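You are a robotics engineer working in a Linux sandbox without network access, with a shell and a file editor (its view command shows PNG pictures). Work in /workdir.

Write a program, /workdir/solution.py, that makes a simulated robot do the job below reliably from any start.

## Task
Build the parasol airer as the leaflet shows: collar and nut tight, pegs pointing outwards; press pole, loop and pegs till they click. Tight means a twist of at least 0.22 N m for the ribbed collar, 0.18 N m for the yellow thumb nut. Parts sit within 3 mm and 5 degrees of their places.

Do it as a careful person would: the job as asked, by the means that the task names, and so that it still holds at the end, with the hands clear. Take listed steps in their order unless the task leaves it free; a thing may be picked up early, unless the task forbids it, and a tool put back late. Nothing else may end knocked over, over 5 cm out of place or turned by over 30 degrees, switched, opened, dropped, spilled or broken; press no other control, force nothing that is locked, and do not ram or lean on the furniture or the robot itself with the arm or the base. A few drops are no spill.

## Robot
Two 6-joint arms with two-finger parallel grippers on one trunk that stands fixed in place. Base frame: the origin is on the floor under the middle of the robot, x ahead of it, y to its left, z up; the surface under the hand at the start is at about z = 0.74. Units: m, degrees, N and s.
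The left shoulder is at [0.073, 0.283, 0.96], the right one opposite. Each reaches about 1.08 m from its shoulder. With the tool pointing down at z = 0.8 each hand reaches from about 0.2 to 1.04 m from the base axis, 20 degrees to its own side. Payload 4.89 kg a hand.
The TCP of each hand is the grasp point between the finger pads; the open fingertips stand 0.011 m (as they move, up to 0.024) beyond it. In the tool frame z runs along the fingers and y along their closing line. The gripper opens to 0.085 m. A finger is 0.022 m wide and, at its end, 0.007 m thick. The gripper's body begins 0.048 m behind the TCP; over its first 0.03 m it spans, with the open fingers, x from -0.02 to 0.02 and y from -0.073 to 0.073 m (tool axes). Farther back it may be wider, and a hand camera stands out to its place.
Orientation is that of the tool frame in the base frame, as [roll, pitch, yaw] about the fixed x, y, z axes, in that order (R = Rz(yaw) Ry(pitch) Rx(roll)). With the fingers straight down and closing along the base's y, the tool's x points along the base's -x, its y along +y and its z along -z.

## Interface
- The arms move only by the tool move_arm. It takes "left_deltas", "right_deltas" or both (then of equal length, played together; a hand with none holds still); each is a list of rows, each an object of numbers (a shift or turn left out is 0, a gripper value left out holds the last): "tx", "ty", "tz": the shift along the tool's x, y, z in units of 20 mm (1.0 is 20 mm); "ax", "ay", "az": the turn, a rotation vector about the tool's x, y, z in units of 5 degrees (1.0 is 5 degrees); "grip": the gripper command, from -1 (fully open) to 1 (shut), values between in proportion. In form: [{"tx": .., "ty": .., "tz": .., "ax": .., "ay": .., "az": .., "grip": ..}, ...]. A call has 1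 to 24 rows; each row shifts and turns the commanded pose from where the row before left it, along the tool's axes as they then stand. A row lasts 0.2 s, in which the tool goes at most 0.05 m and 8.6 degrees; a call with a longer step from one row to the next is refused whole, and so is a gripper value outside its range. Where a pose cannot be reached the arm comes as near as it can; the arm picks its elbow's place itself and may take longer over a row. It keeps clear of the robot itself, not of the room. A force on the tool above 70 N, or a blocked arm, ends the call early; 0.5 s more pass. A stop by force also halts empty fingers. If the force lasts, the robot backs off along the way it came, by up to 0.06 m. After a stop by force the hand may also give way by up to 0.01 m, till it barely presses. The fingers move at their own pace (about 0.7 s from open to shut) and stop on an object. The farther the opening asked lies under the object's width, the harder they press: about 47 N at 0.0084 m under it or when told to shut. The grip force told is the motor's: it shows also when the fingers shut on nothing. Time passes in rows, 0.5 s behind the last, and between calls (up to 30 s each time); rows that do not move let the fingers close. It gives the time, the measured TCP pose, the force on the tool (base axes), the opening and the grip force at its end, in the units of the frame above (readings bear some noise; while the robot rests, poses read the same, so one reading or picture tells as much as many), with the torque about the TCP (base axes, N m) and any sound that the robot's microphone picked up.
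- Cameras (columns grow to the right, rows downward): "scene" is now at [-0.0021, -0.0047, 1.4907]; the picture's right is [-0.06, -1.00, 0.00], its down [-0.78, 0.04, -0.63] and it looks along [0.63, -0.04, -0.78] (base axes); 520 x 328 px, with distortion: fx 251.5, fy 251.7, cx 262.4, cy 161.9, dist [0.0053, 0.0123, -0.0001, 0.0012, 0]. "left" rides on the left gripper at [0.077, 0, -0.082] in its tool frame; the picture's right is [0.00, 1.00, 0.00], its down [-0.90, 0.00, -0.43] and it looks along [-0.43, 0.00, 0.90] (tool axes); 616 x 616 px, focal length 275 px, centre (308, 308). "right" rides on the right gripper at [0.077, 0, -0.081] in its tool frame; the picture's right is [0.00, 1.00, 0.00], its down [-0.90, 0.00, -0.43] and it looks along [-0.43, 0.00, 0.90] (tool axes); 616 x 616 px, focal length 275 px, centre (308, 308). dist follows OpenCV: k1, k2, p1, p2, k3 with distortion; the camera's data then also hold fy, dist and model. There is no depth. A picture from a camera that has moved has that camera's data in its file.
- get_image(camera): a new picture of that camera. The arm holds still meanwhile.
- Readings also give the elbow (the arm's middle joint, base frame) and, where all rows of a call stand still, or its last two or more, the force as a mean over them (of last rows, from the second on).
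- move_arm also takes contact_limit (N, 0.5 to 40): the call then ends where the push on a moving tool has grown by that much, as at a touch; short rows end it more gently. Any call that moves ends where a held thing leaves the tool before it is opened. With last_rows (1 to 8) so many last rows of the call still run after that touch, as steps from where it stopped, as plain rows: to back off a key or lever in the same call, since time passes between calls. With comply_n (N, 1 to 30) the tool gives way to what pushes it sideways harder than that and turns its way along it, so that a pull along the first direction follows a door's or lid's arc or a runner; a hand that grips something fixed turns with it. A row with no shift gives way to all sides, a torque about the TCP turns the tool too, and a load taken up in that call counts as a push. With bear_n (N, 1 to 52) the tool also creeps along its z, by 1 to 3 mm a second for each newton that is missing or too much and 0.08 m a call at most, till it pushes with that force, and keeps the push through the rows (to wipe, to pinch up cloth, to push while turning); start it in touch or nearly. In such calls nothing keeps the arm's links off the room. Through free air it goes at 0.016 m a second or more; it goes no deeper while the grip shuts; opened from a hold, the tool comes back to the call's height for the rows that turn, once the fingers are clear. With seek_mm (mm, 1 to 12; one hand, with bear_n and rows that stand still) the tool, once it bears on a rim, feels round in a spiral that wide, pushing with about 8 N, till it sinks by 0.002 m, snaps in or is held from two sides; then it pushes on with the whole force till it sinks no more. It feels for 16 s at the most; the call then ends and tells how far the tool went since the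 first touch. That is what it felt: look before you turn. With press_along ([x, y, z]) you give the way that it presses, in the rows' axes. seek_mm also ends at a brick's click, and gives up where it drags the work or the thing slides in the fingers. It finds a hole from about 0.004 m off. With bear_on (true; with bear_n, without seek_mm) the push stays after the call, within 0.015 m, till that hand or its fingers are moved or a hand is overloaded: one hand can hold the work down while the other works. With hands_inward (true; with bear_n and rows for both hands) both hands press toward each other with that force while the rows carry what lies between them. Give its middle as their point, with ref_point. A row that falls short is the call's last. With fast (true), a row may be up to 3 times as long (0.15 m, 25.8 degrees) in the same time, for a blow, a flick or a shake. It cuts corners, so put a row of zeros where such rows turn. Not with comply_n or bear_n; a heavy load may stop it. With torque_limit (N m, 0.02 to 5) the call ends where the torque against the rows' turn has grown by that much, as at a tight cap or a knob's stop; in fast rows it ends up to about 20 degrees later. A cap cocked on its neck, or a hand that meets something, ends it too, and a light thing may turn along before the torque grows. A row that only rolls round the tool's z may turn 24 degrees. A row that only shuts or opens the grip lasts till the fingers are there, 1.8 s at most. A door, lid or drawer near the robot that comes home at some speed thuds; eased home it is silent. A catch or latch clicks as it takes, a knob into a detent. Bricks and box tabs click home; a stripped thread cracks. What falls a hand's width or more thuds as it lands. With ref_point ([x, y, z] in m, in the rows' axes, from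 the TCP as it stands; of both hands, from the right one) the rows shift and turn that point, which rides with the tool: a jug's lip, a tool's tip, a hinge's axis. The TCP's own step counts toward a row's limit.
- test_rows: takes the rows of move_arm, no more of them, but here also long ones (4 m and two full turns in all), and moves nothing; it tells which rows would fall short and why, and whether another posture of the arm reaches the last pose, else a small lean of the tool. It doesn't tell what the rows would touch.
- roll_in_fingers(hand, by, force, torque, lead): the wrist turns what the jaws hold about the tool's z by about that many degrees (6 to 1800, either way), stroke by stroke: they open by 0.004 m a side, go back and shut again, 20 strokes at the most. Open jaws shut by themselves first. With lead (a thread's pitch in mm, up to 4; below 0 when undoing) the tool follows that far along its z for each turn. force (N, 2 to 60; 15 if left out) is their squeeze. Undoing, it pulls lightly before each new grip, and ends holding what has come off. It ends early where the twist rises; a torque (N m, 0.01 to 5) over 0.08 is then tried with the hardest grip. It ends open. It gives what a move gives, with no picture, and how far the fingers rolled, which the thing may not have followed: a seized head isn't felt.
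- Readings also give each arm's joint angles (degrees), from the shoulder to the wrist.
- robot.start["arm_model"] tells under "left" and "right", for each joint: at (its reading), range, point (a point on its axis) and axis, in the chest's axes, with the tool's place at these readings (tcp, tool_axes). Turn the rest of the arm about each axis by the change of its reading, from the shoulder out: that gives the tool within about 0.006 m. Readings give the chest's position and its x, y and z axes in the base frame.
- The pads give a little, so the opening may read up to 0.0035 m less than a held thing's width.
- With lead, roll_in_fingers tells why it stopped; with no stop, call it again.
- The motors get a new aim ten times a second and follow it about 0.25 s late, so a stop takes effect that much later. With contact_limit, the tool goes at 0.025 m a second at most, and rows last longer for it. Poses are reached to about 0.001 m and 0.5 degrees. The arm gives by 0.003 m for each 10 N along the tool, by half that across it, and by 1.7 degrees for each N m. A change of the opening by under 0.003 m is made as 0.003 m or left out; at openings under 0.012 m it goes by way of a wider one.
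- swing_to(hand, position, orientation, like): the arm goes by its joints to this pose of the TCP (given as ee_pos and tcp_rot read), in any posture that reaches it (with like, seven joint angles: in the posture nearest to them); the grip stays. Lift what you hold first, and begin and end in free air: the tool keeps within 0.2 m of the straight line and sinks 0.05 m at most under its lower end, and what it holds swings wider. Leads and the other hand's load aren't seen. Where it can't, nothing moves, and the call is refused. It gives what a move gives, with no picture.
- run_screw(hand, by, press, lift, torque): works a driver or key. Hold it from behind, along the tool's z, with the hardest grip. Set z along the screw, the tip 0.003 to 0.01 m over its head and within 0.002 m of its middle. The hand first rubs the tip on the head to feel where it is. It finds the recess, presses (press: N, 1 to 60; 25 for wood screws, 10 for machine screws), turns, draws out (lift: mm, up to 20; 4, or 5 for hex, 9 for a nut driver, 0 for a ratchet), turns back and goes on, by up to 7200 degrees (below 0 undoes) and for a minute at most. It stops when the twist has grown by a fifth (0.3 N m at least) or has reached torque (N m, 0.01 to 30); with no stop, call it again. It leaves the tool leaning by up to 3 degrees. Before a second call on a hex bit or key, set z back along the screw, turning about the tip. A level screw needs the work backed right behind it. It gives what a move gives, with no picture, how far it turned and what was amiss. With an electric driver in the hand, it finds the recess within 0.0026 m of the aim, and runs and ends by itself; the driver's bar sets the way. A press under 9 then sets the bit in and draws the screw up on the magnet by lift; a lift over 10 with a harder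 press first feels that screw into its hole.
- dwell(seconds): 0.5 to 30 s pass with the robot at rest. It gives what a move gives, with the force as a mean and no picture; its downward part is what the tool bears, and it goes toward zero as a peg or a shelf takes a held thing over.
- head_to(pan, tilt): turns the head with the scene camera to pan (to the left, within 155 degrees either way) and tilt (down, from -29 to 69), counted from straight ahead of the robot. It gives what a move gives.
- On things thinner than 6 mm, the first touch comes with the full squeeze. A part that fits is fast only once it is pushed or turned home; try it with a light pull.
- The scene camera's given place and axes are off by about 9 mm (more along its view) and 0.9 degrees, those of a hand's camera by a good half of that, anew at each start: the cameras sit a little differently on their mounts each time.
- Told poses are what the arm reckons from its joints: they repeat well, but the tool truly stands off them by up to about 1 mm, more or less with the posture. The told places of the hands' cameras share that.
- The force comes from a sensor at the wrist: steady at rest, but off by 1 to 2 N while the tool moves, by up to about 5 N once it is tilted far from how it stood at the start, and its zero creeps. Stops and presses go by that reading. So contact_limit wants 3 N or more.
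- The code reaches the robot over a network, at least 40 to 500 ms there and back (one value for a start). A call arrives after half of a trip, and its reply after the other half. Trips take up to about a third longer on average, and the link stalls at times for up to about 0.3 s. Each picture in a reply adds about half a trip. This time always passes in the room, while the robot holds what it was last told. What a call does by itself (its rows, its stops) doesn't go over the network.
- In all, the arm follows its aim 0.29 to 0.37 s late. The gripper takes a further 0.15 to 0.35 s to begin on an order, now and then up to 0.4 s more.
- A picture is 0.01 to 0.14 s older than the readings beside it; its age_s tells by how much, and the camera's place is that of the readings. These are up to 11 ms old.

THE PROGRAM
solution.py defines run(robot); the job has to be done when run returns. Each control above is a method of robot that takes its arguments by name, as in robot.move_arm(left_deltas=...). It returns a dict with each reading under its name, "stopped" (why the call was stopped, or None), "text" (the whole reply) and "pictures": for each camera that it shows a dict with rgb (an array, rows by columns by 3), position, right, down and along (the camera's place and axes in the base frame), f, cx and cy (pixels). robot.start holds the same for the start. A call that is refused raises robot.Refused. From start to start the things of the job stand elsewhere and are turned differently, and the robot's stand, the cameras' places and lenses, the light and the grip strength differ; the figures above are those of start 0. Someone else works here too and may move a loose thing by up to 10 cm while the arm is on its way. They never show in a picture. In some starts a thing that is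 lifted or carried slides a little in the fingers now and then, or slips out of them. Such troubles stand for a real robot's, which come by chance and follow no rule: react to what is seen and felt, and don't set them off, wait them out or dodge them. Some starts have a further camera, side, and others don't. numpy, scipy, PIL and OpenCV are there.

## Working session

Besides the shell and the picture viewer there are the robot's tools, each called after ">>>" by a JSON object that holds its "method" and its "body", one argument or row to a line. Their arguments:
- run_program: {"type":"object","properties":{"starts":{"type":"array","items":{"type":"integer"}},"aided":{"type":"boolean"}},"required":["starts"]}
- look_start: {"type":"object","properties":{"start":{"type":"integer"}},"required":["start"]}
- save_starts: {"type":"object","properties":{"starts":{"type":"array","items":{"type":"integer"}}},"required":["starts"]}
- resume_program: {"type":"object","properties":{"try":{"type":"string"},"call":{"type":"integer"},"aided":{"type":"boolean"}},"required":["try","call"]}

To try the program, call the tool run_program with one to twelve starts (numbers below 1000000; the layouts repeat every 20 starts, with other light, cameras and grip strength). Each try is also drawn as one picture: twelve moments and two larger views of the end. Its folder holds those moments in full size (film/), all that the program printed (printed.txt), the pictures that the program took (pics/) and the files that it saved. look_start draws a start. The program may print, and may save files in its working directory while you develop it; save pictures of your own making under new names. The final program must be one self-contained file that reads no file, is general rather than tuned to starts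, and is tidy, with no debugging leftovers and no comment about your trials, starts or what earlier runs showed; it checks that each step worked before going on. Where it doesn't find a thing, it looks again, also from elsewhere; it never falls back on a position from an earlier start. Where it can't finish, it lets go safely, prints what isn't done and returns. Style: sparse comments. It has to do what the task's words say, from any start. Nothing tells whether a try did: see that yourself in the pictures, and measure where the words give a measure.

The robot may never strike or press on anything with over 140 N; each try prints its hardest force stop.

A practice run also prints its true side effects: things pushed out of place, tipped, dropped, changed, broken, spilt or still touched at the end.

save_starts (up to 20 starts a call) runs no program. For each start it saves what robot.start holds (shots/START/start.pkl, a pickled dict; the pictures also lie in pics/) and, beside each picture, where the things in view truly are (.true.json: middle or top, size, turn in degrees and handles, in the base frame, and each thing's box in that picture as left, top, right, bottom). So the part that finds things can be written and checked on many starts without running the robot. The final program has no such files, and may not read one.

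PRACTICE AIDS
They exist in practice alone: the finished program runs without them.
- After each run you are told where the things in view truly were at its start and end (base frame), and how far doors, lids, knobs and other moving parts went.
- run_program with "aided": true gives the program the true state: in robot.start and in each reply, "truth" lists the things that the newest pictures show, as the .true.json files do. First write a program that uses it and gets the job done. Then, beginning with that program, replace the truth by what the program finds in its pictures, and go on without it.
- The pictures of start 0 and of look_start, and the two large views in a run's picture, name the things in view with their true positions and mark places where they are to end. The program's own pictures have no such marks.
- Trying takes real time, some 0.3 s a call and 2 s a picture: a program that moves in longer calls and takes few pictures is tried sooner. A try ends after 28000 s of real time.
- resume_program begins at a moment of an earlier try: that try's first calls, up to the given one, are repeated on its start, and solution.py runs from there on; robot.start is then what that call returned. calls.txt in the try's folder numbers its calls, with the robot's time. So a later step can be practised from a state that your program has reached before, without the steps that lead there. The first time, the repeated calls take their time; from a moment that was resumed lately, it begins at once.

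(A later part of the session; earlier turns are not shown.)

```bash
cd /workdir/dev; cat mA_carry.py mB_build.py
```

```text
from m9_handle import *


# ---------------------------------------------------------------- picking, passing and laying down

class Handling(Planner):
    @contextlib.contextmanager
    def trying(self, hold):
        """Remembers a hold with which something went wrong."""
        try:
            yield hold.hand
        except Trouble:
            self.failed.append((hold.hand, hold.tool))
            raise

    def back_off(self, hand, gap=None):
        if gap is not None:
            hand.load = None
            self.grip(hand, gap)
        self.line(hand, hand.pose @ shift(0, 0, -BACK_OFF))

    def close_on(self, hold):
        hand, kind = hold.hand, hold.part.kind
        self.grip(hand, 0.056 if kind == 'gasket' else 0)
        if not max(0.002, hold.grasp.width - 0.007) < hand.gap < hold.grasp.width + 0.005:
            self.back_off(hand, hold.opening)
            raise Trouble(f'the fingers did not close on the {kind}')
        hand.load = hold.load()

    def approach(self, hand, T):
        """Goes to a grasp from behind, feeling for what may be in the way."""
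        poses = self.track(hand, [T @ shift(0, 0, -0.018)], 0.012, 8) + [T @ shift(0, 0, -k * 0.003) for k in range(5, -1, -1)]
        if self.play({hand: poses}, contact_limit=10)['stopped'] and apart(hand.pose, T)[0] > 0.003:
            self.back_off(hand)
            raise Trouble('the fingers met something on their way in')

    def come_to(self, hold):
        ready = hold.tool @ shift(0, 0, -BACK_OFF)
        self.make_room(hold.hand, hold.tool, ready)
        self.travel(hold.hand, ready, hold.opening)

    def pick(self, hold):
        thing, self.spot = hold.part, hold.part.middle
        with self.trying(hold) as hand:
            self.come_to(hold)
            view, others = self.snap(hand), self.things(thing)
            seen = fit([view], thing, slack((1.5, 1.5, 0.3), (1, 1, 3)), others)
            log('pre', thing.kind, difference(thing.pose, seen.pose, self.board.pose, thing.middle), '%.2f %.0f' % (seen.support, seen.seen))
            draw(self, 'pre_' + thing.kind, view, [seen])
            contact = apply(hold.tool, fingertip(hold.grasp.width) * Z)
            change = apply(seen.pose @ inv(thing.pose), contact) - contact
            if seen.seen > 40 and (seen.support < 0.33 or norm(change) > 0.004 or apart(seen.pose, thing.pose)[1] > 8):
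                thing.merit = 0
                raise Trouble(f'the {thing.kind} is not where it was')
            self.approach(hand, shift(change) @ hold.tool)
            self.close_on(hold)
            self.loose.remove(thing)
            if self.line(hand, hold.lift() @ inv(hold.tool) @ hand.aim, step=0.008, contact_limit=15)['stopped']:
                self.line(hand, shift(change + 2 * MM * Z) @ hold.tool, step=0.008, contact_limit=8)
                self.back_off(hand, hold.opening)
                raise Trouble(f'the {thing.kind} is caught on something')

    def see_load(self, hand, view, others=(), doubt=1):
        """The held part as the hand's own camera shows it."""
        held, pivot = hand.held()[0], apply(hand.pose, (fingertip(hand.gap) - 0.007) * Z)
        spread = slack((1.5, 0.4, 1), (1.5, 3, 1.5), hand.pose) * doubt
        seen = best_fit([view], held, spread, others, pivot)
        if seen.support < 0.5:
            wider = best_fit([view], held, 3 * spread, others, pivot, searches=3)
            seen = wider if wider.support > seen.support + 0.1 and wider.seen > 0.6 * seen.seen else seen
        log('held', held.kind, difference(held.pose, seen.pose, hand.pose, pivot), '%.2f %.0f' % (seen.support, seen.seen))
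        draw(self, 'held_' + held.kind, view, [seen])
        if hand.gap < 0.002 or (seen.seen > 40 and seen.support < 0.25):
            raise Trouble(f'the {held.kind} is not held as it was')
        hand.load = seen.at(inv(hand.pose) @ seen.pose)
        return seen

    def hand_over(self, give, take):
        with self.trying(give) as giver:
            self.make_room(giver, give.tool)
            self.travel(giver, give.tool)
            self.spot = give.part.middle
        seen = self.see_load(giver, self.snap(giver), doubt=1.5)
        with self.trying(take) as taker:
            room, grasp, views = self.room(taker), seen.pose @ take.grasp.pose, []
            sides = (grasp @ turn(axis, side) @ shift(0, 0, -0.07) for side in (28, -28, 15, -15) for axis in (X, Y))
            for pose in [T for T in sides if room.clearance(taker, T, take.opening) > 0.01][:1] + [grasp @ shift(0, 0, -0.04)]:
                self.travel(taker, pose, take.opening, room)
                views.append(self.snap(taker))
            again = best_fit(views, seen, slack(2.5, 2.5, grasp), pivot=grasp[:3, 3])
            log('taker sees', len(views), difference(seen.pose, again.pose, taker.pose, grasp[:3, 3]), '%.2f' % again.support)
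            draw(self, 'take0', views[0], [again]), draw(self, 'take', views[-1], [again])
            if again.support < 0.3:
                raise Trouble(f'the {seen.kind} is not held out as it should be')
            self.approach(taker, again.pose @ take.grasp.pose)
            self.close_on(take)
        self.back_off(giver, give.opening)

    def fetch(self, holds):
        log('plan', holds[0].part.kind, rel(self, holds[0].part.pose), ' | '.join('%s %.2f w%.0f o%.0f %s' % (h.hand.name, h.cost, h.grasp.width * 1000, h.opening * 1000, rel(self, h.tool)) for h in holds))
        self.pick(holds[0])
        if len(holds) > 2:
            self.hand_over(*holds[1:3])
        return holds[-1]

    def lay_down(self, hold):
        with self.trying(hold) as hand:
            self.make_room(hand, hold.tool)
            self.travel(hand, hold.lift())
            self.spot = hold.part.middle
            self.line(hand, shift(0, 0, -MM) @ hold.tool, step=0.006, contact_limit=5)
        self.back_off(hand, hold.opening)
        hold.part.merit = 0.5
        self.loose.append(hold.part)

    def free_hands(self):
        """Lays down what the hands still hold."""
        for hand in self.hands:
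            if hand.load and (hand.gap < 0.002 or (hand.squeeze < 10 and hand.load.kind != 'gasket')):
                hand.load = None
        spots = [self.spot]
        for hand in [h for h in self.hands if h.load]:
            hold = self.resting_place(hand, Grasp(inv(hand.load.pose), hand.gap, 0, True), hand.held()[0])
            if hold is None:
                raise Trouble(f'there is no room to lay the {hand.load.kind} down')
            self.lay_down(hold)
            spots = [self.spot] + spots
        return spots
from mA_carry import *


# ---------------------------------------------------------------- putting the airer together

def up(mm):
    return shift(0, 0, mm * MM)


class Joint:
    """How a part goes onto its host: its seat and the turns that are alike; the heights over the seat (mm) at which it
    is surely on, first meets the host, and is held to look; and the spot on the host to look at, with its radius."""

    def __init__(self, host, seat, step, on, lead, hover, mark, near):
        self.host, self.seat, self.step, self.on, self.lead, self.hover = host, seat, step, on, lead, hover
        self.mark, self.near = np.array(mark) * MM, near * MM


JOINTS = dict(
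    dish=Joint('foot', up(17.5), 15, 6, 30, 45, (0, 0, 47), 80),
    gasket=Joint('foot', up(21.3), 15, 26, 26, 40, (0, 0, 47), 30),
    collar=Joint('foot', up(26), 15, 11, 21, 35, (0, 0, 47), 30),
    pole=Joint('foot', up(17.5) @ turn(Z, 30), 60, 6, 30, 44, (0, 0, 47), 23),
    hub=Joint('pole', up(136.3), 60, 5, 24, 78, (0, 0, 165), 50),
    arm=Joint('hub', up(22.2) @ shift(0.01925, 0, 0), 60, 7, 17, 28, (0, 0, 22), 40),
    disc=Joint('pole', up(171), 15, 6, 35, 45, (0, 0, 185), 42),
    nut=Joint('pole', up(180.2), 15, 12, 26, 36, (0, 0, 190), 33),
    loop=Joint('pole', up(197.6), 60, 4.5, 8.5, 22, (0, 0, 195), 33),
    peg=Joint('arm', up(11.5) @ shift(0.108, 0, 0), 360, 8.3, 9.5, 22, (108, 0, 12), 35))
CLICKS = dict(pole=(0, 0, 0.2055), loop=(0, 0, 0.0468), peg=(0.002, 0, 0.012))  # where to press each
THREADS = dict(collar=(2, 0.38), nut=(1.25, 0.32))  # pitch in mm, twist in N m


class Place(Thing):
    """A part as it is to sit on its host."""

    def __init__(self, kind, pose, host):
        super().__init__(kind, pose)
        self.host, self.hover, self.cost = host, JOINTS[kind].hover * MM, 0.0


class Airer(Handling):
    def fitted(self, *kinds):
        return [t for t in self.built if t.kind in kinds]

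    def places(self, kind):
        """The free places for a kind of part; those that would overhang the racks cost most."""
        joint = JOINTS[kind]
        places = [Place(kind, host.pose @ turn(Z, spin) @ joint.seat, host) for host in self.fitted(joint.host) for spin in range(0, 360, joint.step)]
        for place in places:
            place.cost = 5 * (place.middle - self.built[0].middle) @ (-0.4, 1, 0) + 0.7 if KIT[kind] > 1 else 0
        return [place for place in places if all(norm(t.middle - place.middle) > 0.03 for t in self.fitted(kind))]

    def hover(self, hold, seat):
        """Holds the part over its seat on the host and looks at both; returns the place as it is seen."""
        hand, host, joint = hold.hand, hold.part.host, JOINTS[hold.part.kind]
        self.make_room(hand, hold.tool)
        over, mark = up(joint.hover) @ host.pose @ seat @ inv(hand.load.pose), apply(host.pose, joint.mark)
        room, views = self.room(hand), []
        peeks = (up(10) @ shift(unit(over[:3, :3] @ way * (1, 1, 0)) * 0.035) @ over for way in (-X, Y, -Y))
        for pose in [T for T in peeks if Route(hand, room, hand.gap, hand.load).gaps(T).min() > 0.006][:1] + [over]:
            self.travel(hand, pose, room=room)
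            views.append(self.snap(hand))
        self.spot = mark
        held = self.see_load(hand, views[-1], self.things())
        for view in views:
            view.blockers += hand.held(view.pose @ inv(hand.mount))
        group = [host] if held.kind == 'peg' else [t for t in self.built if t.kind not in ('arm', 'peg')]
        spread = slack((1.5, 1.5, 0.5), (0.2, 0.2, dict(pole=8, hub=2.5, arm=2.5, peg=2.5).get(held.kind, 0.1)))
        seen = best_fit(views, host.carrying(group), spread, self.things(*group), mark, near=joint.near)
        log('goal', difference(host.pose, seen.pose, self.board.pose, mark), '%.2f %.0f' % (seen.support, seen.seen))
        if seen.support < 0.25:
            raise Trouble(f'the {host.kind} is not where it was')
        move = np.r_[apply(seen.pose, joint.mark) - mark, log_rot(seen.pose @ inv(host.pose))] * (1, 1, 0, 0, 0, 1)
        self.move_built(displaced(move, mark), group if held.kind == 'peg' else self.built)
        draw(self, 'hover_' + held.kind, views[0], [t for t in group if norm(t.middle - mark) < 0.1], box=(*views[0].project(mark), 90))
        return host.pose @ seat

    def height(self, hand, goal):
        return (hand.held()[0].pose[2, 3] - goal[2, 3]) / MM

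    def lower(self, hand, goal, end):
        """Lowers the part onto its place until it bears on something."""
        T, joint = goal @ inv(hand.load.pose), JOINTS[hand.load.kind]
        self.line(hand, up(joint.hover - 5) @ T, step=0.01)
        heights = [joint.hover - 5]
        while heights[-1] > end:
            heights.append(heights[-1] - (2 if heights[-1] < joint.lead + 3 else 4))
        self.play({hand: [up(z) @ T for z in heights[1:]]}, contact_limit=7)

    def bear(self, hand, poses, **options):
        self.play({hand: poses}, bear_n=10, press_along=(-hand.aim[2, :3]).tolist(), **options)

    def press(self, hand):
        """Pushes straight down, harder step by step, until there is a click."""
        start, free = hand.aim, hand.force[2]
        for depth in range(3, 39, 3):
            if self.clicked or hand.force[2] - free > 48:
                break
            if self.play({hand: [up(1.5 - depth) @ start, up(-depth) @ start]})['stopped']:
                break
        self.rest(hand)

    def insert(self, hold):
        """Brings the held part onto its place, feeling for it if need be; returns its pose there."""
        hand, kind, joint = hold.hand, hold.part.kind, JOINTS[hold.part.kind]
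        seat, self.clicked = inv(hold.part.host.pose) @ hold.part.pose, False
        for reach in (2.5, 4, 5):
            goal = self.hover(hold, seat)
            if kind == 'gasket':
                T, hand.load = goal @ inv(hand.load.pose), None
                self.line(hand, up(14) @ T, step=0.004, contact_limit=7)
                return goal

            def is_on():
                log('height %.1f' % self.height(hand, goal), v1((hand.held()[0].pose - goal)[:2, 3], 1000))
                return self.clicked or self.height(hand, goal) < joint.on
            self.lower(hand, goal, -5)
            if not is_on() and kind != 'peg':
                self.bear(hand, [hand.aim] * 3)
            if not is_on() or (kind == 'peg' and reach > 3):
                self.bear(hand, [hand.aim] * 2, seek_mm=reach)
            if not is_on() and kind in ('pole', 'hub', 'arm'):
                self.bear(hand, [about(turn(Z, a), goal[:3, 3]) @ hand.aim for a in (2, 4, 6, 3, 0, -2, -4, -6, -3, 0)])
            if kind in CLICKS and (is_on() or kind == 'peg'):
                self.press(hand)
            if is_on() and (self.clicked or kind != 'peg' or self.height(hand, goal) < 3):
                return up(max(self.height(hand, goal), 0)) @ goal if kind in THREADS else goal
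            self.line(hand, up(joint.hover - self.height(hand, goal)) @ hand.pose, step=0.008)
        raise Trouble(f'the {kind} does not go onto its place')

    def add(self, holds):
        hold = self.fetch(holds)
        with self.trying(hold) as hand:
            thing = Thing(hold.part.kind, self.insert(hold))
        thing.home = self.clicked if thing.kind in CLICKS else thing.kind not in ('gasket', *THREADS)
        self.built.append(thing)
        self.back_off(hand, hold.opening)
        if not self.clicked and thing.kind != 'gasket' and not self.sits(thing, [self.snap(hand)]):
            if not self.sits(thing, self.views_of(thing.middle, CLOSE_VIEWS[:4], 0.2)):
                self.built.remove(thing)
                raise Trouble(f'the {thing.kind} did not stay in its place')

    def sits(self, thing, views):
        """Whether the views show a part where it was put."""
        turns = (1, 2.5, 2) if thing.kind == 'arm' else (1, 1, dict(nut=12, hub=3).get(thing.kind, 1))
        seen = best_fit(views, thing, slack(1, turns, thing.pose), self.things(thing), thing.pose[:3, 3])
        log('after', thing.kind, difference(thing.pose, seen.pose, thing.pose, thing.pose[:3, 3]), '%.2f %.0f' % (seen.support, seen.seen))
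        draw(self, 'after_' + thing.kind, views[0], [seen]) if views else None
        return seen.support > 0.35 and apart(seen.pose, thing.pose)[0] < 0.004 and angle(seen.pose[:3, 2], Z) < 7

    def reach(self, thing, grasps, plays):
        """Brings open fingers about a part of the airer."""
        room, self.spot = Room(self.things(thing), self.board), thing.middle
        holds = [Hold(hand, g, thing, room, plays, g.cost + 2 * norm(hand.pose[:3, 3] - thing.middle)) for hand in self.hands for g in grasps]
        for hold in best_holds(self.wary(holds), 1):
            with self.trying(hold) as hand:
                self.come_to(hold)
                self.approach(hand, hold.tool)
            return hold
        raise Trouble(f'the {thing.kind} is out of reach')

    def send_home(self, thing):
        self.spot = thing.middle
        if thing.kind == 'gasket':
            self.push_gasket(thing)
        elif thing.kind in THREADS:
            self.tighten(thing)
        else:
            self.push_top(thing)
        thing.home = True

    def push_gasket(self, gasket):
        """Slides the gasket down the foot's boss with the fingertips, across it and across again."""
        hand, gap = self.right, 0.046
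        for yaw in (90, 0):
            T = pointing_down(gasket.pose[:3, 3] + (4.7 * MM + fingertip(gap)) * Z, yaw)
            self.make_room(hand, T)
            self.travel(hand, up(34) @ T, gap)
            self.line(hand, up(-18) @ T, step=0.003, contact_limit=35)
            height = (hand.pose[2, 3] - T[2, 3]) / MM
            log('gasket at %.1f' % height)
            self.line(hand, up(34) @ T, step=0.012)
        if height < -3:
            self.built.remove(gasket)
        if abs(height) > 3:
            raise Trouble('the gasket does not lie on the dish')

    def push_top(self, thing):
        """Presses a part that has not clicked yet with shut fingertips."""
        hold = self.reach(thing, pinches([np.array(CLICKS[thing.kind]) / MM + 5 * Z], Y, 0, (0,), spins=range(0, 180, 45)), (0,))
        self.clicked = False
        self.press(hold.hand)
        self.back_off(hold.hand)
        if not self.clicked:
            raise Trouble(f'the {thing.kind} does not click')

    def tighten(self, thing):
        pitch, twist = THREADS[thing.kind]
        joint = JOINTS[thing.kind]
        seat = (self.fitted(joint.host)[0].pose @ joint.seat)[2, 3]
        hold = self.reach(thing, across(FITTING[thing.kind][0].width / MM, 2 * thing.shape.middle[2] / MM, (2.5,), 30), (14, 10))
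        hand, grip_height = hold.hand, hold.tool[2, 3] - thing.pose[2, 3]

        def roll(degrees):
            reply = self.call('roll_in_fingers', hand=hand.name, by=degrees, lead=pitch * np.sign(degrees), torque=0.07, force=20)
            self.rest(hand)
            thing.pose = shift(0, 0, max(hand.pose[2, 3] - grip_height, seat) - thing.pose[2, 3]) @ thing.pose
            return 'stopped' in reply['text']
        tight = any(roll(1500) for _ in range(6)) and self.wring(hand, twist, hold.opening)
        log('tight', tight, '%.1f' % ((thing.pose[2, 3] - seat) / MM))
        cocked = tight and thing.pose[2, 3] > seat + 0.004
        if cocked:
            roll(-400)
        self.back_off(hand, hold.opening)
        if cocked or not tight:
            raise Trouble(f'the {thing.kind} is not tight')
        thing.pose[2, 3] = seat

    def wring(self, hand, twist, opening):
        """Turns on in small steps until the wrist feels the twist; says whether it did."""
        for _ in range(4):
            self.line(hand, hand.aim @ turn(Z, min(hand.arm.solve(hand.aim)['roll'] - 20, 0)))
            free = hand.moment[2]
            self.grip(hand, 0)
            while hand.arm.solve(hand.aim)['roll'] > -150:
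                felt = hand.moment[2] - free
                log('twist %.2f' % felt)
                if felt > twist:
                    return True
                self.play({hand: [hand.aim @ turn(Z, np.clip((twist - felt) / 0.05, 2, 5))]})
            self.grip(hand, opening)
        return False

    def see_arms(self):
        """Measures how the arms stand; returns by how many degrees each one that is there is off its place."""
        hub, arms = self.fitted('hub')[0], self.fitted('arm')
        views, errors = self.views_of(apply(hub.pose, 0.03 * Z), ((-60, 12), (60, 12)), 0.2), {}
        if len(views) < 2:
            raise Trouble('the arms cannot be seen')
        top = self.fitted('arm', 'peg')
        star = best_fit(views, hub.carrying(top), slack((1, 1, 0.1), (0.01, 0.01, 6)), self.things(hub, *top), limit=80)
        log('star', difference(hub.pose, star.pose, self.board.pose, hub.middle), '%.2f' % star.support)
        self.move_built(star.pose @ inv(hub.pose), self.built if apart(star.pose, hub.pose)[1] > 7 else top)
        for arm in arms:
            pegs = [t for t in self.fitted('peg') if norm(t.pose[:3, 3] - apply(arm.pose, 0.108 * X)) < 0.03]
            seen = best_fit(views, arm, slack((0.5, 0.8, 0.4), (0.1, 0.4 if self.fitted('nut') else 2, 3), arm.pose), self.things(arm, *pegs), arm.pose[:3, 3])
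            if seen.support > 0.3:
                self.move_built(seen.pose @ inv(arm.pose), [arm, *pegs])
                errors[arm] = wrap(heading(apply(inv(hub.pose), arm.middle)), 60), wrap(heading(hub.pose[:3, :3].T @ arm.pose[:3, 0]), 60)
            log('arm', rel(self, arm.pose), '%.2f' % seen.support, np.array(errors.get(arm, 0)))
        draw(self, 'arms', views[0], arms)
        return errors

    def straighten_arms(self):
        """Sets right the arms that the nut has dragged round, by closing the fingers lightly where each should stand."""
        hub = self.fitted('hub')[0]
        for _ in range(3):
            crooked = [arm for arm, (off, skew) in self.see_arms().items() if abs(off) > 1.7 or abs(skew) > 3]
            for arm in crooked:
                spin = 60 * np.round(heading(apply(inv(hub.pose), arm.middle)) / 60)
                pegs = [t for t in self.fitted('peg') if norm(t.pose[:3, 3] - apply(arm.pose, 0.108 * X)) < 0.03]
                self.move_built(hub.pose @ turn(Z, spin) @ JOINTS['arm'].seat @ inv(arm.pose), [arm, *pegs])
                hand = self.reach(arm, pinches([(80, 0, 5.75)], Y, 10, (4,), TILTS), (40, 30)).hand
                self.grip(hand, 0.0105)
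                self.back_off(hand, 0.03)
            if not crooked:
                return
```

```bash
cd /workdir/dev; cat mC_job.py x_dev.py e_full.py mock.py t_walk.py mk.sh lg.sh ld.py show.py
```

```text
from mB_build import *


# ---------------------------------------------------------------- the job

ORDER = ('dish', 'gasket', 'collar', 'pole', 'hub', 'arm', 'disc', 'nut', 'loop', 'peg')


class Job(Airer):
    def __init__(self, robot):
        super().__init__(robot)
        self.asides, self.troubled, self.checked = 0, False, set()

    def canopy(self, kind):
        """The arms, or the pegs, as they will stand in the end."""
        seat = JOINTS['arm'].seat @ (JOINTS['peg'].seat if kind == 'peg' else np.eye(4))
        return [Thing(kind, self.fitted('hub')[0].pose @ turn(Z, spin) @ seat) for spin in range(0, 360, 60)]

    def will_be_covered(self, thing, kind):
        """Whether the arms, or the pegs, will make a loose part harder to take."""
        if kind not in thing.covered:
            gone = [t for t in self.loose if ORDER.index(t.kind) <= ORDER.index(thing.kind)]
            thing.covered[kind] = (norm((thing.middle - self.built[0].middle)[:2]) < 0.33 and
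                                   self.hardship(thing, self.canopy(kind), gone) > self.hardship(thing, [], gone) + 0.6)
        return thing.covered[kind]

    def remove(self, thing, kind, depth=2):
        """Fits a loose thing if its turn has come, else lays it aside, else clears what is in its way; says whether it did."""
        holds = thing.kind == kind and self.plan([thing], self.places(kind))
        if holds:
            self.add(holds)
            return True
        holds = self.asides < 16 and self.aside(thing)
        if holds:
            self.asides += 1
            self.lay_down(self.fetch(holds))
            self.look_again(self.spot)
            return True
        return depth > 0 and any(self.remove(other, kind, depth - 1) for other in self.blockers(thing))

    def step(self, kind):
        """Fits one part of a kind, or moves one thing to that end."""
        if not any(t.kind == kind and is_sure(t) for t in self.loose):
            self.search([kind])
        things = [t for t in self.loose if t.kind == kind]
        things = [t for t in things if is_sure(t)] or things
        if not things:
            raise Trouble(f'no {kind} is to be seen')
        if KIT[kind] > 1:
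            urgent = [t for t in self.loose if self.will_be_covered(t, kind)]
            urgent.sort(key=lambda t: (t.kind == kind, norm(t.middle - self.built[0].middle)))
            log('urgent', [(t.kind, v1(t.middle - self.board.pose[:3, 3], 1000, 0)) for t in urgent])
            if any(self.remove(thing, kind) for thing in urgent):
                return
        holds = self.plan(things, self.places(kind))
        if holds:
            self.add(holds)
        elif not any(self.remove(thing, kind) for thing in things):
            self.spot = things[0].middle
            raise Trouble(f'there is no way to take the {kind}')

    def check_arms(self):
        seen = self.see_arms()
        for arm in self.fitted('arm'):
            if arm not in seen and not self.sits(arm, self.views_of(arm.middle, CLOSE_VIEWS[:4], 0.2)):
                self.built.remove(arm)

    def work(self):
        """Does the next piece of the job; says whether there was one."""
        for kind in ORDER:
            for thing in [t for t in self.fitted(kind) if not t.home]:
                self.send_home(thing)
                return True
            if len(self.fitted(kind)) < KIT[kind]:
                self.checked.discard(kind)
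                self.step(kind)
                return True
            if kind in ('arm', 'nut', 'peg') and kind not in self.checked:
                self.check_arms() if kind == 'arm' else self.straighten_arms()
                self.checked.add(kind)
                return True
        return False

    def recover(self):
        for spot in self.free_hands():
            if spot is not None:
                self.look_again(spot, 0.26 if norm((spot - self.built[0].middle)[:2]) < 0.2 else 0.1)
        self.search([kind for kind in KIT if KIT[kind] > sum(t.kind == kind for t in self.built + self.loose)])

    def build(self):
        troubles, best = 0, 0
        while troubles < 12:
            try:
                checkpoint(self, '%03d' % self.robot.n)
                if self.troubled:
                    self.recover()
                    self.troubled = False
                if not self.work():
                    return
            except Exception as trouble:
                log('TROUBLE', repr(trouble), '' if isinstance(trouble, Trouble) else traceback.format_exc()[-700:])
                self.troubled, done = True, sum(t.home for t in self.built)
                troubles, best = 1 if done > best else troubles + 1, max(best, done)

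    def leave(self):
        for tidy in (self.free_hands, lambda: self.make_room(self.left), lambda: self.make_room(self.right)):
            with contextlib.suppress(Trouble):
                tidy()
        for kind in ORDER:
            short = KIT[kind] - sum(t.home for t in self.fitted(kind))
            if short:
                print(f'Not done: {kind} ({short} of {KIT[kind]})')
import pickle,os,time,traceback
np.set_printoptions(precision=2,suppress=True,linewidth=170)
cv2.setNumThreads(1)
LOG=[None]; KEEP=True
def log(*a):
    if LOG[0] is None: LOG[0]=open('log.txt','a')
    print(*a,file=LOG[0],flush=True)
def v1(v,k=1,n=1): return '('+' '.join('%.*f'%(n,x*k) for x in v)+')'
class Spy:
    """counts calls and logs replies"""
    def __init__(s,robot,n=0): s.r=robot; s.start=robot.start; s.Refused=robot.Refused; s.n=n; s.job=None; s.last=robot.start
    def __getattr__(s,name):
        def f(**kw):
            try: r=getattr(s.r,name)(**kw)
            except s.Refused as e:
                log('REFUSED',name,e); raise
            s.n+=1
            if name not in('get_image','test_rows'):
                s.last=r
                o=' '.join('%s=%s'%(k,np.round(v,3) if not isinstance(v,(str,bool)) else v) for k,v in kw.items() if not k.endswith('_deltas') and k not in('hand','fast')); hs=[k[:-7] for k in kw if k.endswith('_deltas')] or [kw.get('hand')]
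                out=''
                for h in hs:
                    if h and s.job:
                        H=getattr(s.job,h); T=frame(Rotation.from_euler('xyz',r[h+'_tcp_rot'],degrees=True).as_matrix(),r[h+'_ee_pos']+H.offset)
                        O=s.job.board.pose[:3,3] if s.job.board else 0
                        out+=' %s p%s e%s %.1f F%s M%s g%.1f/%.0f'%(h[0].upper(),v1(T[:3,3]-O,1000),v1((T-H.aim)[:3,3],1000),apart(T,H.aim)[1],v1(r[h+'_ft_force'],1,0),v1(r[h+'_moment'],1,2),r[h+'_finger_gap']*1000,r[h+'_grip_force'])
                        if name=='move_arm' and not r['stopped'] and 'bear_n' not in kw and apart(T,H.aim)[0]>.003 and hasattr(s.r,'test_rows'):
                            out+=' J%s TEST %s'%(r[h+'_joint angles'],s.r.test_rows(**{h+'_deltas':rows_along(T,[H.aim])})['text'][:300]); s.n+=1
                extra=[l.replace('the force on the tool changed by as much as was asked; the commanded pose now lies on the row\'s line, as far along as the tool got','TOUCH').replace('stopped in ','') for l in r['text'].split('\n') if l.strip() and not l.startswith(('t:','left_','right_','chest','head pan')) and 'joints allow' not in l]
                log('#%d t%.0f %s %s%s %s'%(s.n,r['t'],name if name!='move_arm' else 'n%d'%len(kw[hs[0]+'_deltas']),o,out,' | '.join(extra)))
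            return r
        return f
def pr(T): return '%s %s'%(v1(T[:3,3],1000),v1(Rotation.from_matrix(T[:3,:3]).as_euler('xyz',degrees=True)))
def rel(job,T): return pr(inv(job.board.pose)@T)
class Pick(pickle.Pickler):
    def persistent_id(s,o):
        if type(o).__name__=='Shape':
            for k,v in SHAPES.items():
                if v is o: return ('S',k)
            for k,v in GRIPPERS.items():
                if v is o: return ('G',k)
            if o is CAMERA_HOUSING: return ('C',0)
        if isinstance(o,Spy): return ('R',0)
        if isinstance(o,type) and o.__name__ in globals() and globals()[o.__name__] is o and o.__name__[0].isupper() and o.__name__ not in('Rotation',): return ('T',o.__name__)
    def reducer_override(s,o):
        if type(o).__name__=='View': o.maps={}
        return NotImplemented
class Unpick(pickle.Unpickler):
    def persistent_load(s,p): return dict(S=lambda k:SHAPES[k],G=lambda k:gripper(k*MM),C=lambda k:CAMERA_HOUSING,R=lambda k:None,T=lambda k:globals().get(k,Survey))[p[0]](p[1])
def checkpoint(job,name):
    G=[t.grasps for t in job.loose]
    for t in job.loose: t.grasps=None
    with open('ck_%s.pkl'%name,'wb') as f: Pick(f).dump((job,job.robot.n))
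    for t,g in zip(job.loose,G): t.grasps=g
    log('== checkpoint',name,'call',job.robot.n)
def restore(robot,path,cls=None):
    job,n=Unpick(open(path,'rb')).load()
    if cls: job.__class__=cls
    upgrade(job)
    job.robot=Spy(robot,n); job.robot.job=job
    for h in job.hands:
        p=h.pose; h.read(robot.start)
        if apart(p,h.pose)[0]>.001: log('restored',h.name,(h.pose-p)[:3,3]*1000)
    return job
def upgrade(job):
    for k,v in dict(asides=0,troubled=False,checked=set(),clicked=False,spot=None,failed=[],random=np.random.default_rng(0)).items(): job.__dict__.setdefault(k,v)
    for t in job.things()+[job.board]+[h.load for h in job.hands if h.load]:
        for k,v in dict(riders=(),merit=.5,covered={},home=True).items(): t.__dict__.setdefault(k,v)
        t.grasps=None; t.shape=SHAPES[t.kind]
def fresh(robot,cls):
    spy=Spy(robot); job=cls(spy); spy.job=job; return job
def keep(name,obj):
    with open(name+'.pkl','wb') as f: Pick(f).dump(obj)
def fetch(path): return Unpick(open(path,'rb')).load()
def overlay(view,things,size=440,pad=12,blockers=(),box=None):
    pts=[]
    for t in things:
        eye=apply(inv(t.pose),view.eye); P,_,_=t.shape.contour(eye); P=apply(t.pose,P[~t.shape.hides(P,eye)])
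        P=P[view.shows(P,[b for b in [*things,*blockers] if b is not t])]; pts.append(view.project(P))
    A=np.vstack(pts+[np.zeros((0,2))])
    if box is None and not len(A): box=(308,308,308)
    if box is None: c=(A.min(0)+A.max(0))/2; r=(A.max(0)-A.min(0)).max()/2+pad
    else: c,r=np.array(box[:2]),box[2]
    k=size/(2*r)
    im=cv2.warpAffine(view.rgb,np.array([[k,0,size/2-k*c[0]],[0,k,size/2-k*c[1]]]),(size,size),flags=cv2.INTER_CUBIC)
    for i,uv in enumerate(pts):
        for p in (uv-c)*k+size/2: cv2.circle(im,(int(round(p[0])),int(round(p[1]))),1 if k>2.0 else 0,[(0,220,0),(255,0,0),(0,0,255),(200,0,200),(0,160,160),(255,128,0)][i%6],-1)
    return np.ascontiguousarray(im[::-1,::-1])
def draw(job,name,view,things,**kw):
    im=overlay(view,things,**kw); name='%03d_%s'%(job.robot.n,name)
    cv2.putText(im,name,(3,14),0,.5,(255,255,0),2); cv2.putText(im,name,(3,14),0,.5,(0,0,0),1)
    cv2.imwrite('o_%s.jpg'%name,im[...,::-1])
    if KEEP: view.picture=None; keep('v_'+name,(view,things,job.things(),[h.pose for h in job.hands],[h.load for h in job.hands]))
def guarded(f):
    def run(robot):
        try: f(robot)
        except Exception as e:
            log(traceback.format_exc()[-900:]); print('EXC',repr(e)[:100])
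    return run

def difference(a, b, basis, point):
    C = frame(basis[:3, :3], point)
    return pr(inv(C) @ b @ inv(a) @ C)




@guarded
def run(robot):
    job=fresh(robot,Job); job.survey()
    log('survey',pr(job.board.pose),' '.join('%s%.2f'%(t.kind[:2],t.merit) for t in job.loose))
    job.search(('arm','peg'))
    job.build(); job.leave()
    log('END',job.robot.last['t'])
"""python3 mock.py CHECKPOINT : runs ../solution.py against a kinematic stand-in (fits return their prior)"""
import os,sys; os.environ['OMP_NUM_THREADS']='1'; os.environ['OPENBLAS_NUM_THREADS']='1'
G={'__name__':'sol'}; exec(compile(open('/workdir/solution.py').read(),'solution.py','exec'),G); globals().update({k:v for k,v in G.items() if k!='__name__'})
class Mock:
    class Refused(Exception): pass
    def __init__(s,job):
        s.job=job; s.T={h.name:shift(-h.offset)@h.pose for h in job.hands}; s.gap={h.name:h.gap for h in job.hands}; s.t=0; s.start=s.reply(); s.rows=0
    def reply(s,text=''):
        r=dict(t=s.t,stopped=None,text=text)
        for h,T in s.T.items(): r.update({h+'_ee_pos':list(T[:3,3]),h+'_tcp_rot':list(Rotation.from_matrix(T[:3,:3]).as_euler('xyz',degrees=True)),h+'_finger_gap':s.gap[h],h+'_grip_force':30,h+'_ft_force':[0,0,0],h+"_moment":[0,0,0],h+"_joint angles":[0]*7})
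        return r
    def move_arm(s,**kw):
        text=''
        for h in s.T:
            rows=kw.get(h+'_deltas',[]); assert len(rows)<=24; k=3 if kw.get('fast') else 1
            if kw.get('contact_limit')==7 and len(rows)>3: rows=rows[:-2]
            if kw.get('contact_limit')==35 and rows: rows=[dict(tz=34/20)]*1+[{}]*3
            for r in rows:
                d=np.array([r.get(k,0) for k in('tx','ty','tz')])*.02; a=np.array([r.get(k,0) for k in('ax','ay','az')])*5
                assert norm(d)<=.05*k and (norm(a)<=8.6*k or (norm(a[:2])<1e-6 and abs(a[2])<=24)),(d,a)
                s.T[h]=s.T[h]@frame(rotvec(np.radians(a)),d); s.t+=.2
                if 'grip' in r: s.gap[h]=(1-r['grip'])/2*.085
        s.t+=.8
        rows=kw.get('left_deltas',kw.get('right_deltas'))
        r=s.reply('heard: snap' if len(rows)==2 and len(kw)==1 else '')
        if kw.get('contact_limit') in(7,35) and len(rows)>3: r['stopped']='touch'
        return r
    def roll_in_fingers(s,**kw): s.t+=120; return s.reply('stopped')
    def dwell(s,**kw): return s.reply()
    def swing_to(s,**kw): return s.reply()
    def get_image(s,camera):
        H=getattr(s.job,camera); C=s.T[camera]@H.told
        return dict(pictures={camera:dict(rgb=np.full((616,616,3),128,np.uint8),f=274.8,cx=308,cy=308,position=C[:3,3],right=C[:3,0],down=C[:3,1],along=C[:3,2])})
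def nofit(views,thing,*a,**k):
    t=thing.at(thing.pose); t.support,t.seen=.6,200; return t
def nojudge(views,t,b): t.tint,t.merit=.8,.55; return t
def install(job=None):
    G['fit']=G['best_fit']=nofit; G['Airer'].wring=lambda *a:True; G['judge']=nojudge; G['draw']=lambda *a,**k:None; G['checkpoint']=lambda *a:None
    real=G['Handling'].close_on
    def close_on(self,hold,*a):
        g=self.grip
        self.grip=lambda hand,gap,**k:g(hand,hold.grasp.width)
        try: return real(self,hold,*a)
        finally: del self.grip
    G['Handling'].close_on=close_on
if __name__=='__main__':
    os.chdir('/tmp'); open('log.txt','w').close(); install()
    def restore(robot,path,cls=None):
        job,n=Unpick(open(path,'rb')).load(); job.__class__=cls; upgrade(job); job.robot=Spy(Mock(job),n); job.robot.job=job; return job
    G['restore']=restore
    t=time.time(); G['run'](None); print('mock ok %.0fs'%(time.time()-t))
"""t_walk.py STARTS: the whole main loop against the mock"""
from mock import *
install()
G['Survey'].look_again=lambda self,*a:None
for s in sys.argv[1:]:
    G['LOG'][0]=open('/tmp/walk_%s.txt'%s,'w'); t=time.time()
    job,n=Unpick(open('lay/ck_%s.pkl'%s,'rb')).load(); job.__class__=Job; upgrade(job)
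    for x in job.loose:
        x.merit=.6
        if x.kind in ROUND: x.pose=shift(*x.middle[:2],job.board.pose[2,3]+dict(gasket=.01,disc=.0075).get(x.kind,0))
    job.robot=Spy(Mock(job),n); job.robot.job=job
    job.build(); job.leave()
    L=open('/tmp/walk_%s.txt'%s).read().split('\n')
    print(s,'%.0fs'%(time.time()-t),'sim %.0f'%job.robot.last['t'],'asides',job.asides,'handovers',sum(l.startswith('taker') for l in L),'worst',sorted([float(l.split('|')[0].split()[9]) for l in L if l.startswith('plan')])[-3:],[l[17:70] for l in L if l.startswith('TROUBLE')][:4],flush=True)
#!/bin/bash
# usage: mk.sh extra1.py extra2.py ...  -> solution.py from all m*.py modules plus the extras
cd /workdir/dev
for f in m[1-9]_*.py mA_*.py mB_*.py mC_*.py "$@"; do [ -f $f ] && grep -v -E '^from (m[0-9A-Z]|x_)[a-z_0-9]* import' $f; done > ../solution.py
python3 -m py_compile ../solution.py
#!/bin/bash
# lg.sh RUN : log without plain free moves
cat /workdir/runs/$1*/log.txt | grep -v -E '^#[0-9]+ t[0-9]+ n[0-9]+  [LR] .* F\(-?[0-3] -?[0-3] -?[0-3]\) M\([^)]*\) g[0-9./]+ $' | grep -v -E 'swing_to|^pre |^== ' | sed -E 's/ J\[.*reach//; s/^(plan [a-z]+) .*/\1/' | cut -c1-${2:-330}
import os,sys,glob; os.environ['OMP_NUM_THREADS']='1'; os.environ['OPENBLAS_NUM_THREADS']='1'
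exec(compile(open('/workdir/solution.py').read(),'solution.py','exec'),globals())
def V(run,name): return fetch(sorted(glob.glob('/workdir/runs/%s*/v_*%s*.pkl'%(run,name)))[0])
def montage(ims,path='/workdir/pics/a.png',cols=4):
    h,w=ims[0].shape[:2]; ims=list(ims)+[np.zeros_like(ims[0])]*(-len(ims)%cols if len(ims)>cols else 0); cols=min(cols,len(ims))
    cv2.imwrite(path,np.vstack([np.hstack(ims[k:k+cols]) for k in range(0,len(ims),cols)])[...,::-1])
#!/usr/bin/env python3
# show.py RUN [glob ...] : montage of the overlay pictures of a run
import sys,glob; from mont import mont; from PIL import Image
d=glob.glob('/workdir/runs/%s*'%sys.argv[1])[0]; F=sorted(sum([glob.glob(d+'/o_*%s*.jpg'%g) for g in (sys.argv[2:] or [''])],[]))[-20:]
n=len(F); cols=4 if n>6 else 3 if n>4 else max(n,1) if n<4 else 4
mont([Image.open(f) for f in F],cols if n<=12 else 5,scale=1 if n<=8 else .8 if n<=12 else .7); print(n)
```

```bash
cd /workdir/dev; ./mk.sh x_dev.py e_full.py; (timeout 570 python3 t_walk.py 0 2 3 5 6 7 8 > /tmp/w1.txt 2>&1 &) ; timeout 570 python3 t_walk.py 10 11 12 13 14 15 16 > /tmp/w2.txt 2>&1; sleep 3; cat /tmp/w1.txt /tmp/w2.txt; grep -B8 TROUBLE /tmp/walk_1.txt | cut -c1-200 | head -30
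```

```text
0 62s sim 914 asides 0 handovers 7 worst [1.26, 1.41, 1.91] []
2 78s sim 1103 asides 3 handovers 7 worst [1.83, 1.93, 2.45] ["the hub does not go onto its place') "]
3 65s sim 962 asides 2 handovers 6 worst [1.5, 1.94, 2.09] []
5 52s sim 936 asides 1 handovers 6 worst [1.24, 2.05, 2.65] []
6 54s sim 929 asides 0 handovers 8 worst [1.91, 1.92, 2.01] []
Not done: disc (1 of 1)
Not done: nut (1 of 1)
Not done: loop (1 of 1)
Not done: peg (6 of 6)
7 34s sim 618 asides 0 handovers 2 worst [0.59, 1.94, 1.99] ["the hub does not go onto its place') ", "the hub does not go onto its place') ", "the arms cannot be seen') ", "the arms cannot be seen') "]
Not done: arm (1 of 6)
Not done: disc (1 of 1)
Not done: nut (1 of 1)
Not done: loop (1 of 1)
Not done: peg (6 of 6)
10 51s sim 451 asides 0 handovers 3 worst [0.66, 0.89, 1.02] ["there is no way to take the arm') ", "there is no way to take the arm') ", "there is no way to take the arm') ", "there is no way to take the arm') "]
11 57s sim 962 asides 1 handovers 7 worst [2.04, 2.36, 3.07] []
Not done: arm (1 of 6)
Not done: disc (1 of 1)
Not done: nut (1 of 1)
Not done: loop (1 of 1)
Not done: peg (6 of 6)
12 41s sim 648 asides 0 handovers 3 worst [0.62, 0.63, 2.1] ["the hub does not go onto its place') ", "the hub does not go onto its place') ", "the hub does not go onto its place') ", "no arm is to be seen') "]
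Not done: hub (1 of 1)
Not done: arm (6 of 6)
Not done: disc (1 of 1)
Not done: nut (1 of 1)
Not done: loop (1 of 1)
Not done: peg (6 of 6)
13 26s sim 1114 asides 0 handovers 0 worst [0.3, 0.59, 2.1] ["the hub does not go onto its place') ", "the hub does not go onto its place') ", "the hub does not go onto its place') ", "the hub does not go onto its place') "]
14 57s sim 956 asides 1 handovers 8 worst [1.97, 2.4, 3.17] []
15 69s sim 1209 asides 2 handovers 8 worst [1.9, 1.93, 2.03] ["the hub does not go onto its place') ", "the hub does not go onto its place') ", "the hub does not go onto its place') "]
16 64s sim 1060 asides 2 handovers 8 worst [1.36, 1.6, 1.93] ["the hub does not go onto its place') "]
height -1.0 (0.0 -0.0)
height -1.0 (0.0 -0.0)
#240 t470 n1  R p(-54.1 31.2 196.5) e(0.0 0.0 0.0) 0.0 F(0 0 0) M(0.00 0.00 0.00) g20.0/30 
#241 t472 n5  R p(-81.9 47.3 234.8) e(0.0 0.0 0.0) 0.0 F(0 0 0) M(0.00 0.00 0.00) g20.0/30 
after arm (0.0 0.0 0.0) (0.0 0.0 -0.0) 0.60 200
no route [array([0.02, 0.02]), array([0.02, 0.02])] (653.1 57.3 983.8) (180.0 -40.0 -30.0) (751.1 -22.2 1034.1) (180.0 -1.5 120.0)
#243 t474 n8  R p(19.8 30.1 285.1) e(0.0 -0.0 0.0) 0.0 F(0 0 0) M(0.00 0.00 0.00) g20.0/30 
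#244 t475 n1  R p(19.8 30.1 285.1) e(0.0 -0.0 0.0) 0.0 F(0 0 0) M(0.00 0.00 0.00) g85.0/30 
TROUBLE Trouble('the arms cannot be seen') 
```

```bash
cd /workdir/dev; sed -i "s/if kw.get('contact_limit')==7 and len(rows)>3: rows=rows\[:-2\]/if kw.get('contact_limit')==7 and 24>len(rows)>3: rows=rows[:-2]/; s/if kw.get('contact_limit') in(7,35) and len(rows)>3:/if kw.get('contact_limit') in(7,35) and 24>len(rows)>3:/" mock.py; cat /tmp/w1.txt | tail -3; grep -B8 -m2 'cannot be seen' /tmp/walk_7.txt | cut -c1-200; grep -B12 -m1 'no way' /tmp/walk_10.txt | cut -c1-250;  grep -B5 -m1 'no way' /tmp/walk_4.txt | cut -c1-250; grep -c 'no route' /tmp/walk_*.txt
```

```text
Not done: loop (1 of 1)
Not done: peg (6 of 6)
7 34s sim 618 asides 0 handovers 2 worst [0.59, 1.94, 1.99] ["the hub does not go onto its place') ", "the hub does not go onto its place') ", "the arms cannot be seen') ", "the arms cannot be seen') "]
height -1.0 (-0.0 0.0)
height -1.0 (-0.0 0.0)
height -1.0 (-0.0 0.0)
#330 t598 n1  R p(-56.5 32.6 198.2) e(0.0 0.0 0.0) 0.0 F(0 0 0) M(0.00 0.00 0.00) g20.0/30 
#331 t600 n5  R p(-56.5 32.6 248.2) e(0.0 0.0 0.0) 0.0 F(0 0 0) M(0.00 0.00 0.00) g20.0/30 
after arm (0.0 0.0 0.0) (0.0 0.0 -0.0) 0.60 200
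#333 t603 n13  R p(17.0 -31.2 296.1) e(0.0 0.0 0.0) 0.0 F(0 0 0) M(0.00 0.00 0.00) g20.0/30 
#334 t604 n1  R p(17.0 -31.2 296.1) e(0.0 0.0 0.0) 0.0 F(0 0 0) M(0.00 0.00 0.00) g85.0/30 
TROUBLE Trouble('the arms cannot be seen') 
#336 t605 n1  R p(17.0 -31.2 296.1) e(0.0 0.0 0.0) 0.0 F(0 0 0) M(0.00 0.00 0.00) g85.0/30 
TROUBLE Trouble('the arms cannot be seen') 
goal (0.0 0.0 0.0) (0.0 0.0 0.0) 0.60 200
#222 t442 n3  R p(0.0 41.3 222.2) e(0.0 0.0 -0.0) 0.0 F(0 0 0) M(0.00 0.00 0.00) g10.0/30 
#223 t445 n13 contact_limit=7 R p(0.0 41.3 198.2) e(0.0 0.0 4.0) 0.0 F(0 0 0) M(0.00 0.00 0.00) g10.0/30 
#224 t445 swing_to position=[0.73 0.1  0.95] orientation=[180.   0. -90.] R p(0.0 41.3 198.2) e(0.0 0.0 4.0) 0.0 F(0 0 0) M(0.00 0.00 0.00) g10.0/30 
height -1.0 (0.0 0.0)
height -1.0 (0.0 0.0)
height -1.0 (0.0 0.0)
height -1.0 (0.0 0.0)
#225 t446 n1  R p(0.0 41.3 198.2) e(0.0 0.0 0.0) 0.0 F(0 0 0) M(0.00 0.00 0.00) g20.0/30 
#226 t448 n5  R p(0.0 41.3 248.2) e(0.0 0.0 0.0) 0.0 F(0 0 0) M(0.00 0.00 0.00) g20.0/30 
after arm (-0.0 0.0 0.0) (0.0 0.0 0.0) 0.60 200
urgent []
TROUBLE Trouble('there is no way to take the arm') 
#540 t1029 swing_to position=[ 0.62 -0.03  0.96] orientation=[180.   0. -30.] R p(-112.8 65.1 211.0) e(0.0 0.0 0.0) 0.0 F(0 0 0) M(0.00 0.00 0.00) g13.6/30 
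height -4.0 (-0.0 0.0)
#541 t1030 n1  R p(-112.8 65.1 211.0) e(0.0 0.0 0.0) 0.0 F(0 0 0) M(0.00 0.00 0.00) g23.6/30 
#542 t1032 n5  R p(-112.8 65.1 261.0) e(0.0 0.0 -0.0) 0.0 F(0 0 0) M(0.00 0.00 0.00) g23.6/30 
urgent []
TROUBLE Trouble('there is no way to take the peg') 
/tmp/walk_0.txt:0
/tmp/walk_1.txt:1
/tmp/walk_10.txt:0
/tmp/walk_11.txt:0
/tmp/walk_12.txt:0
/tmp/walk_13.txt:0
/tmp/walk_14.txt:0
/tmp/walk_15.txt:0
/tmp/walk_16.txt:0
/tmp/walk_2.txt:0
/tmp/walk_3.txt:0
/tmp/walk_4.txt:0
/tmp/walk_5.txt:0
/tmp/walk_6.txt:0
/tmp/walk_7.txt:0
/tmp/walk_8.txt:0
/tmp/walk_9.txt:0
```

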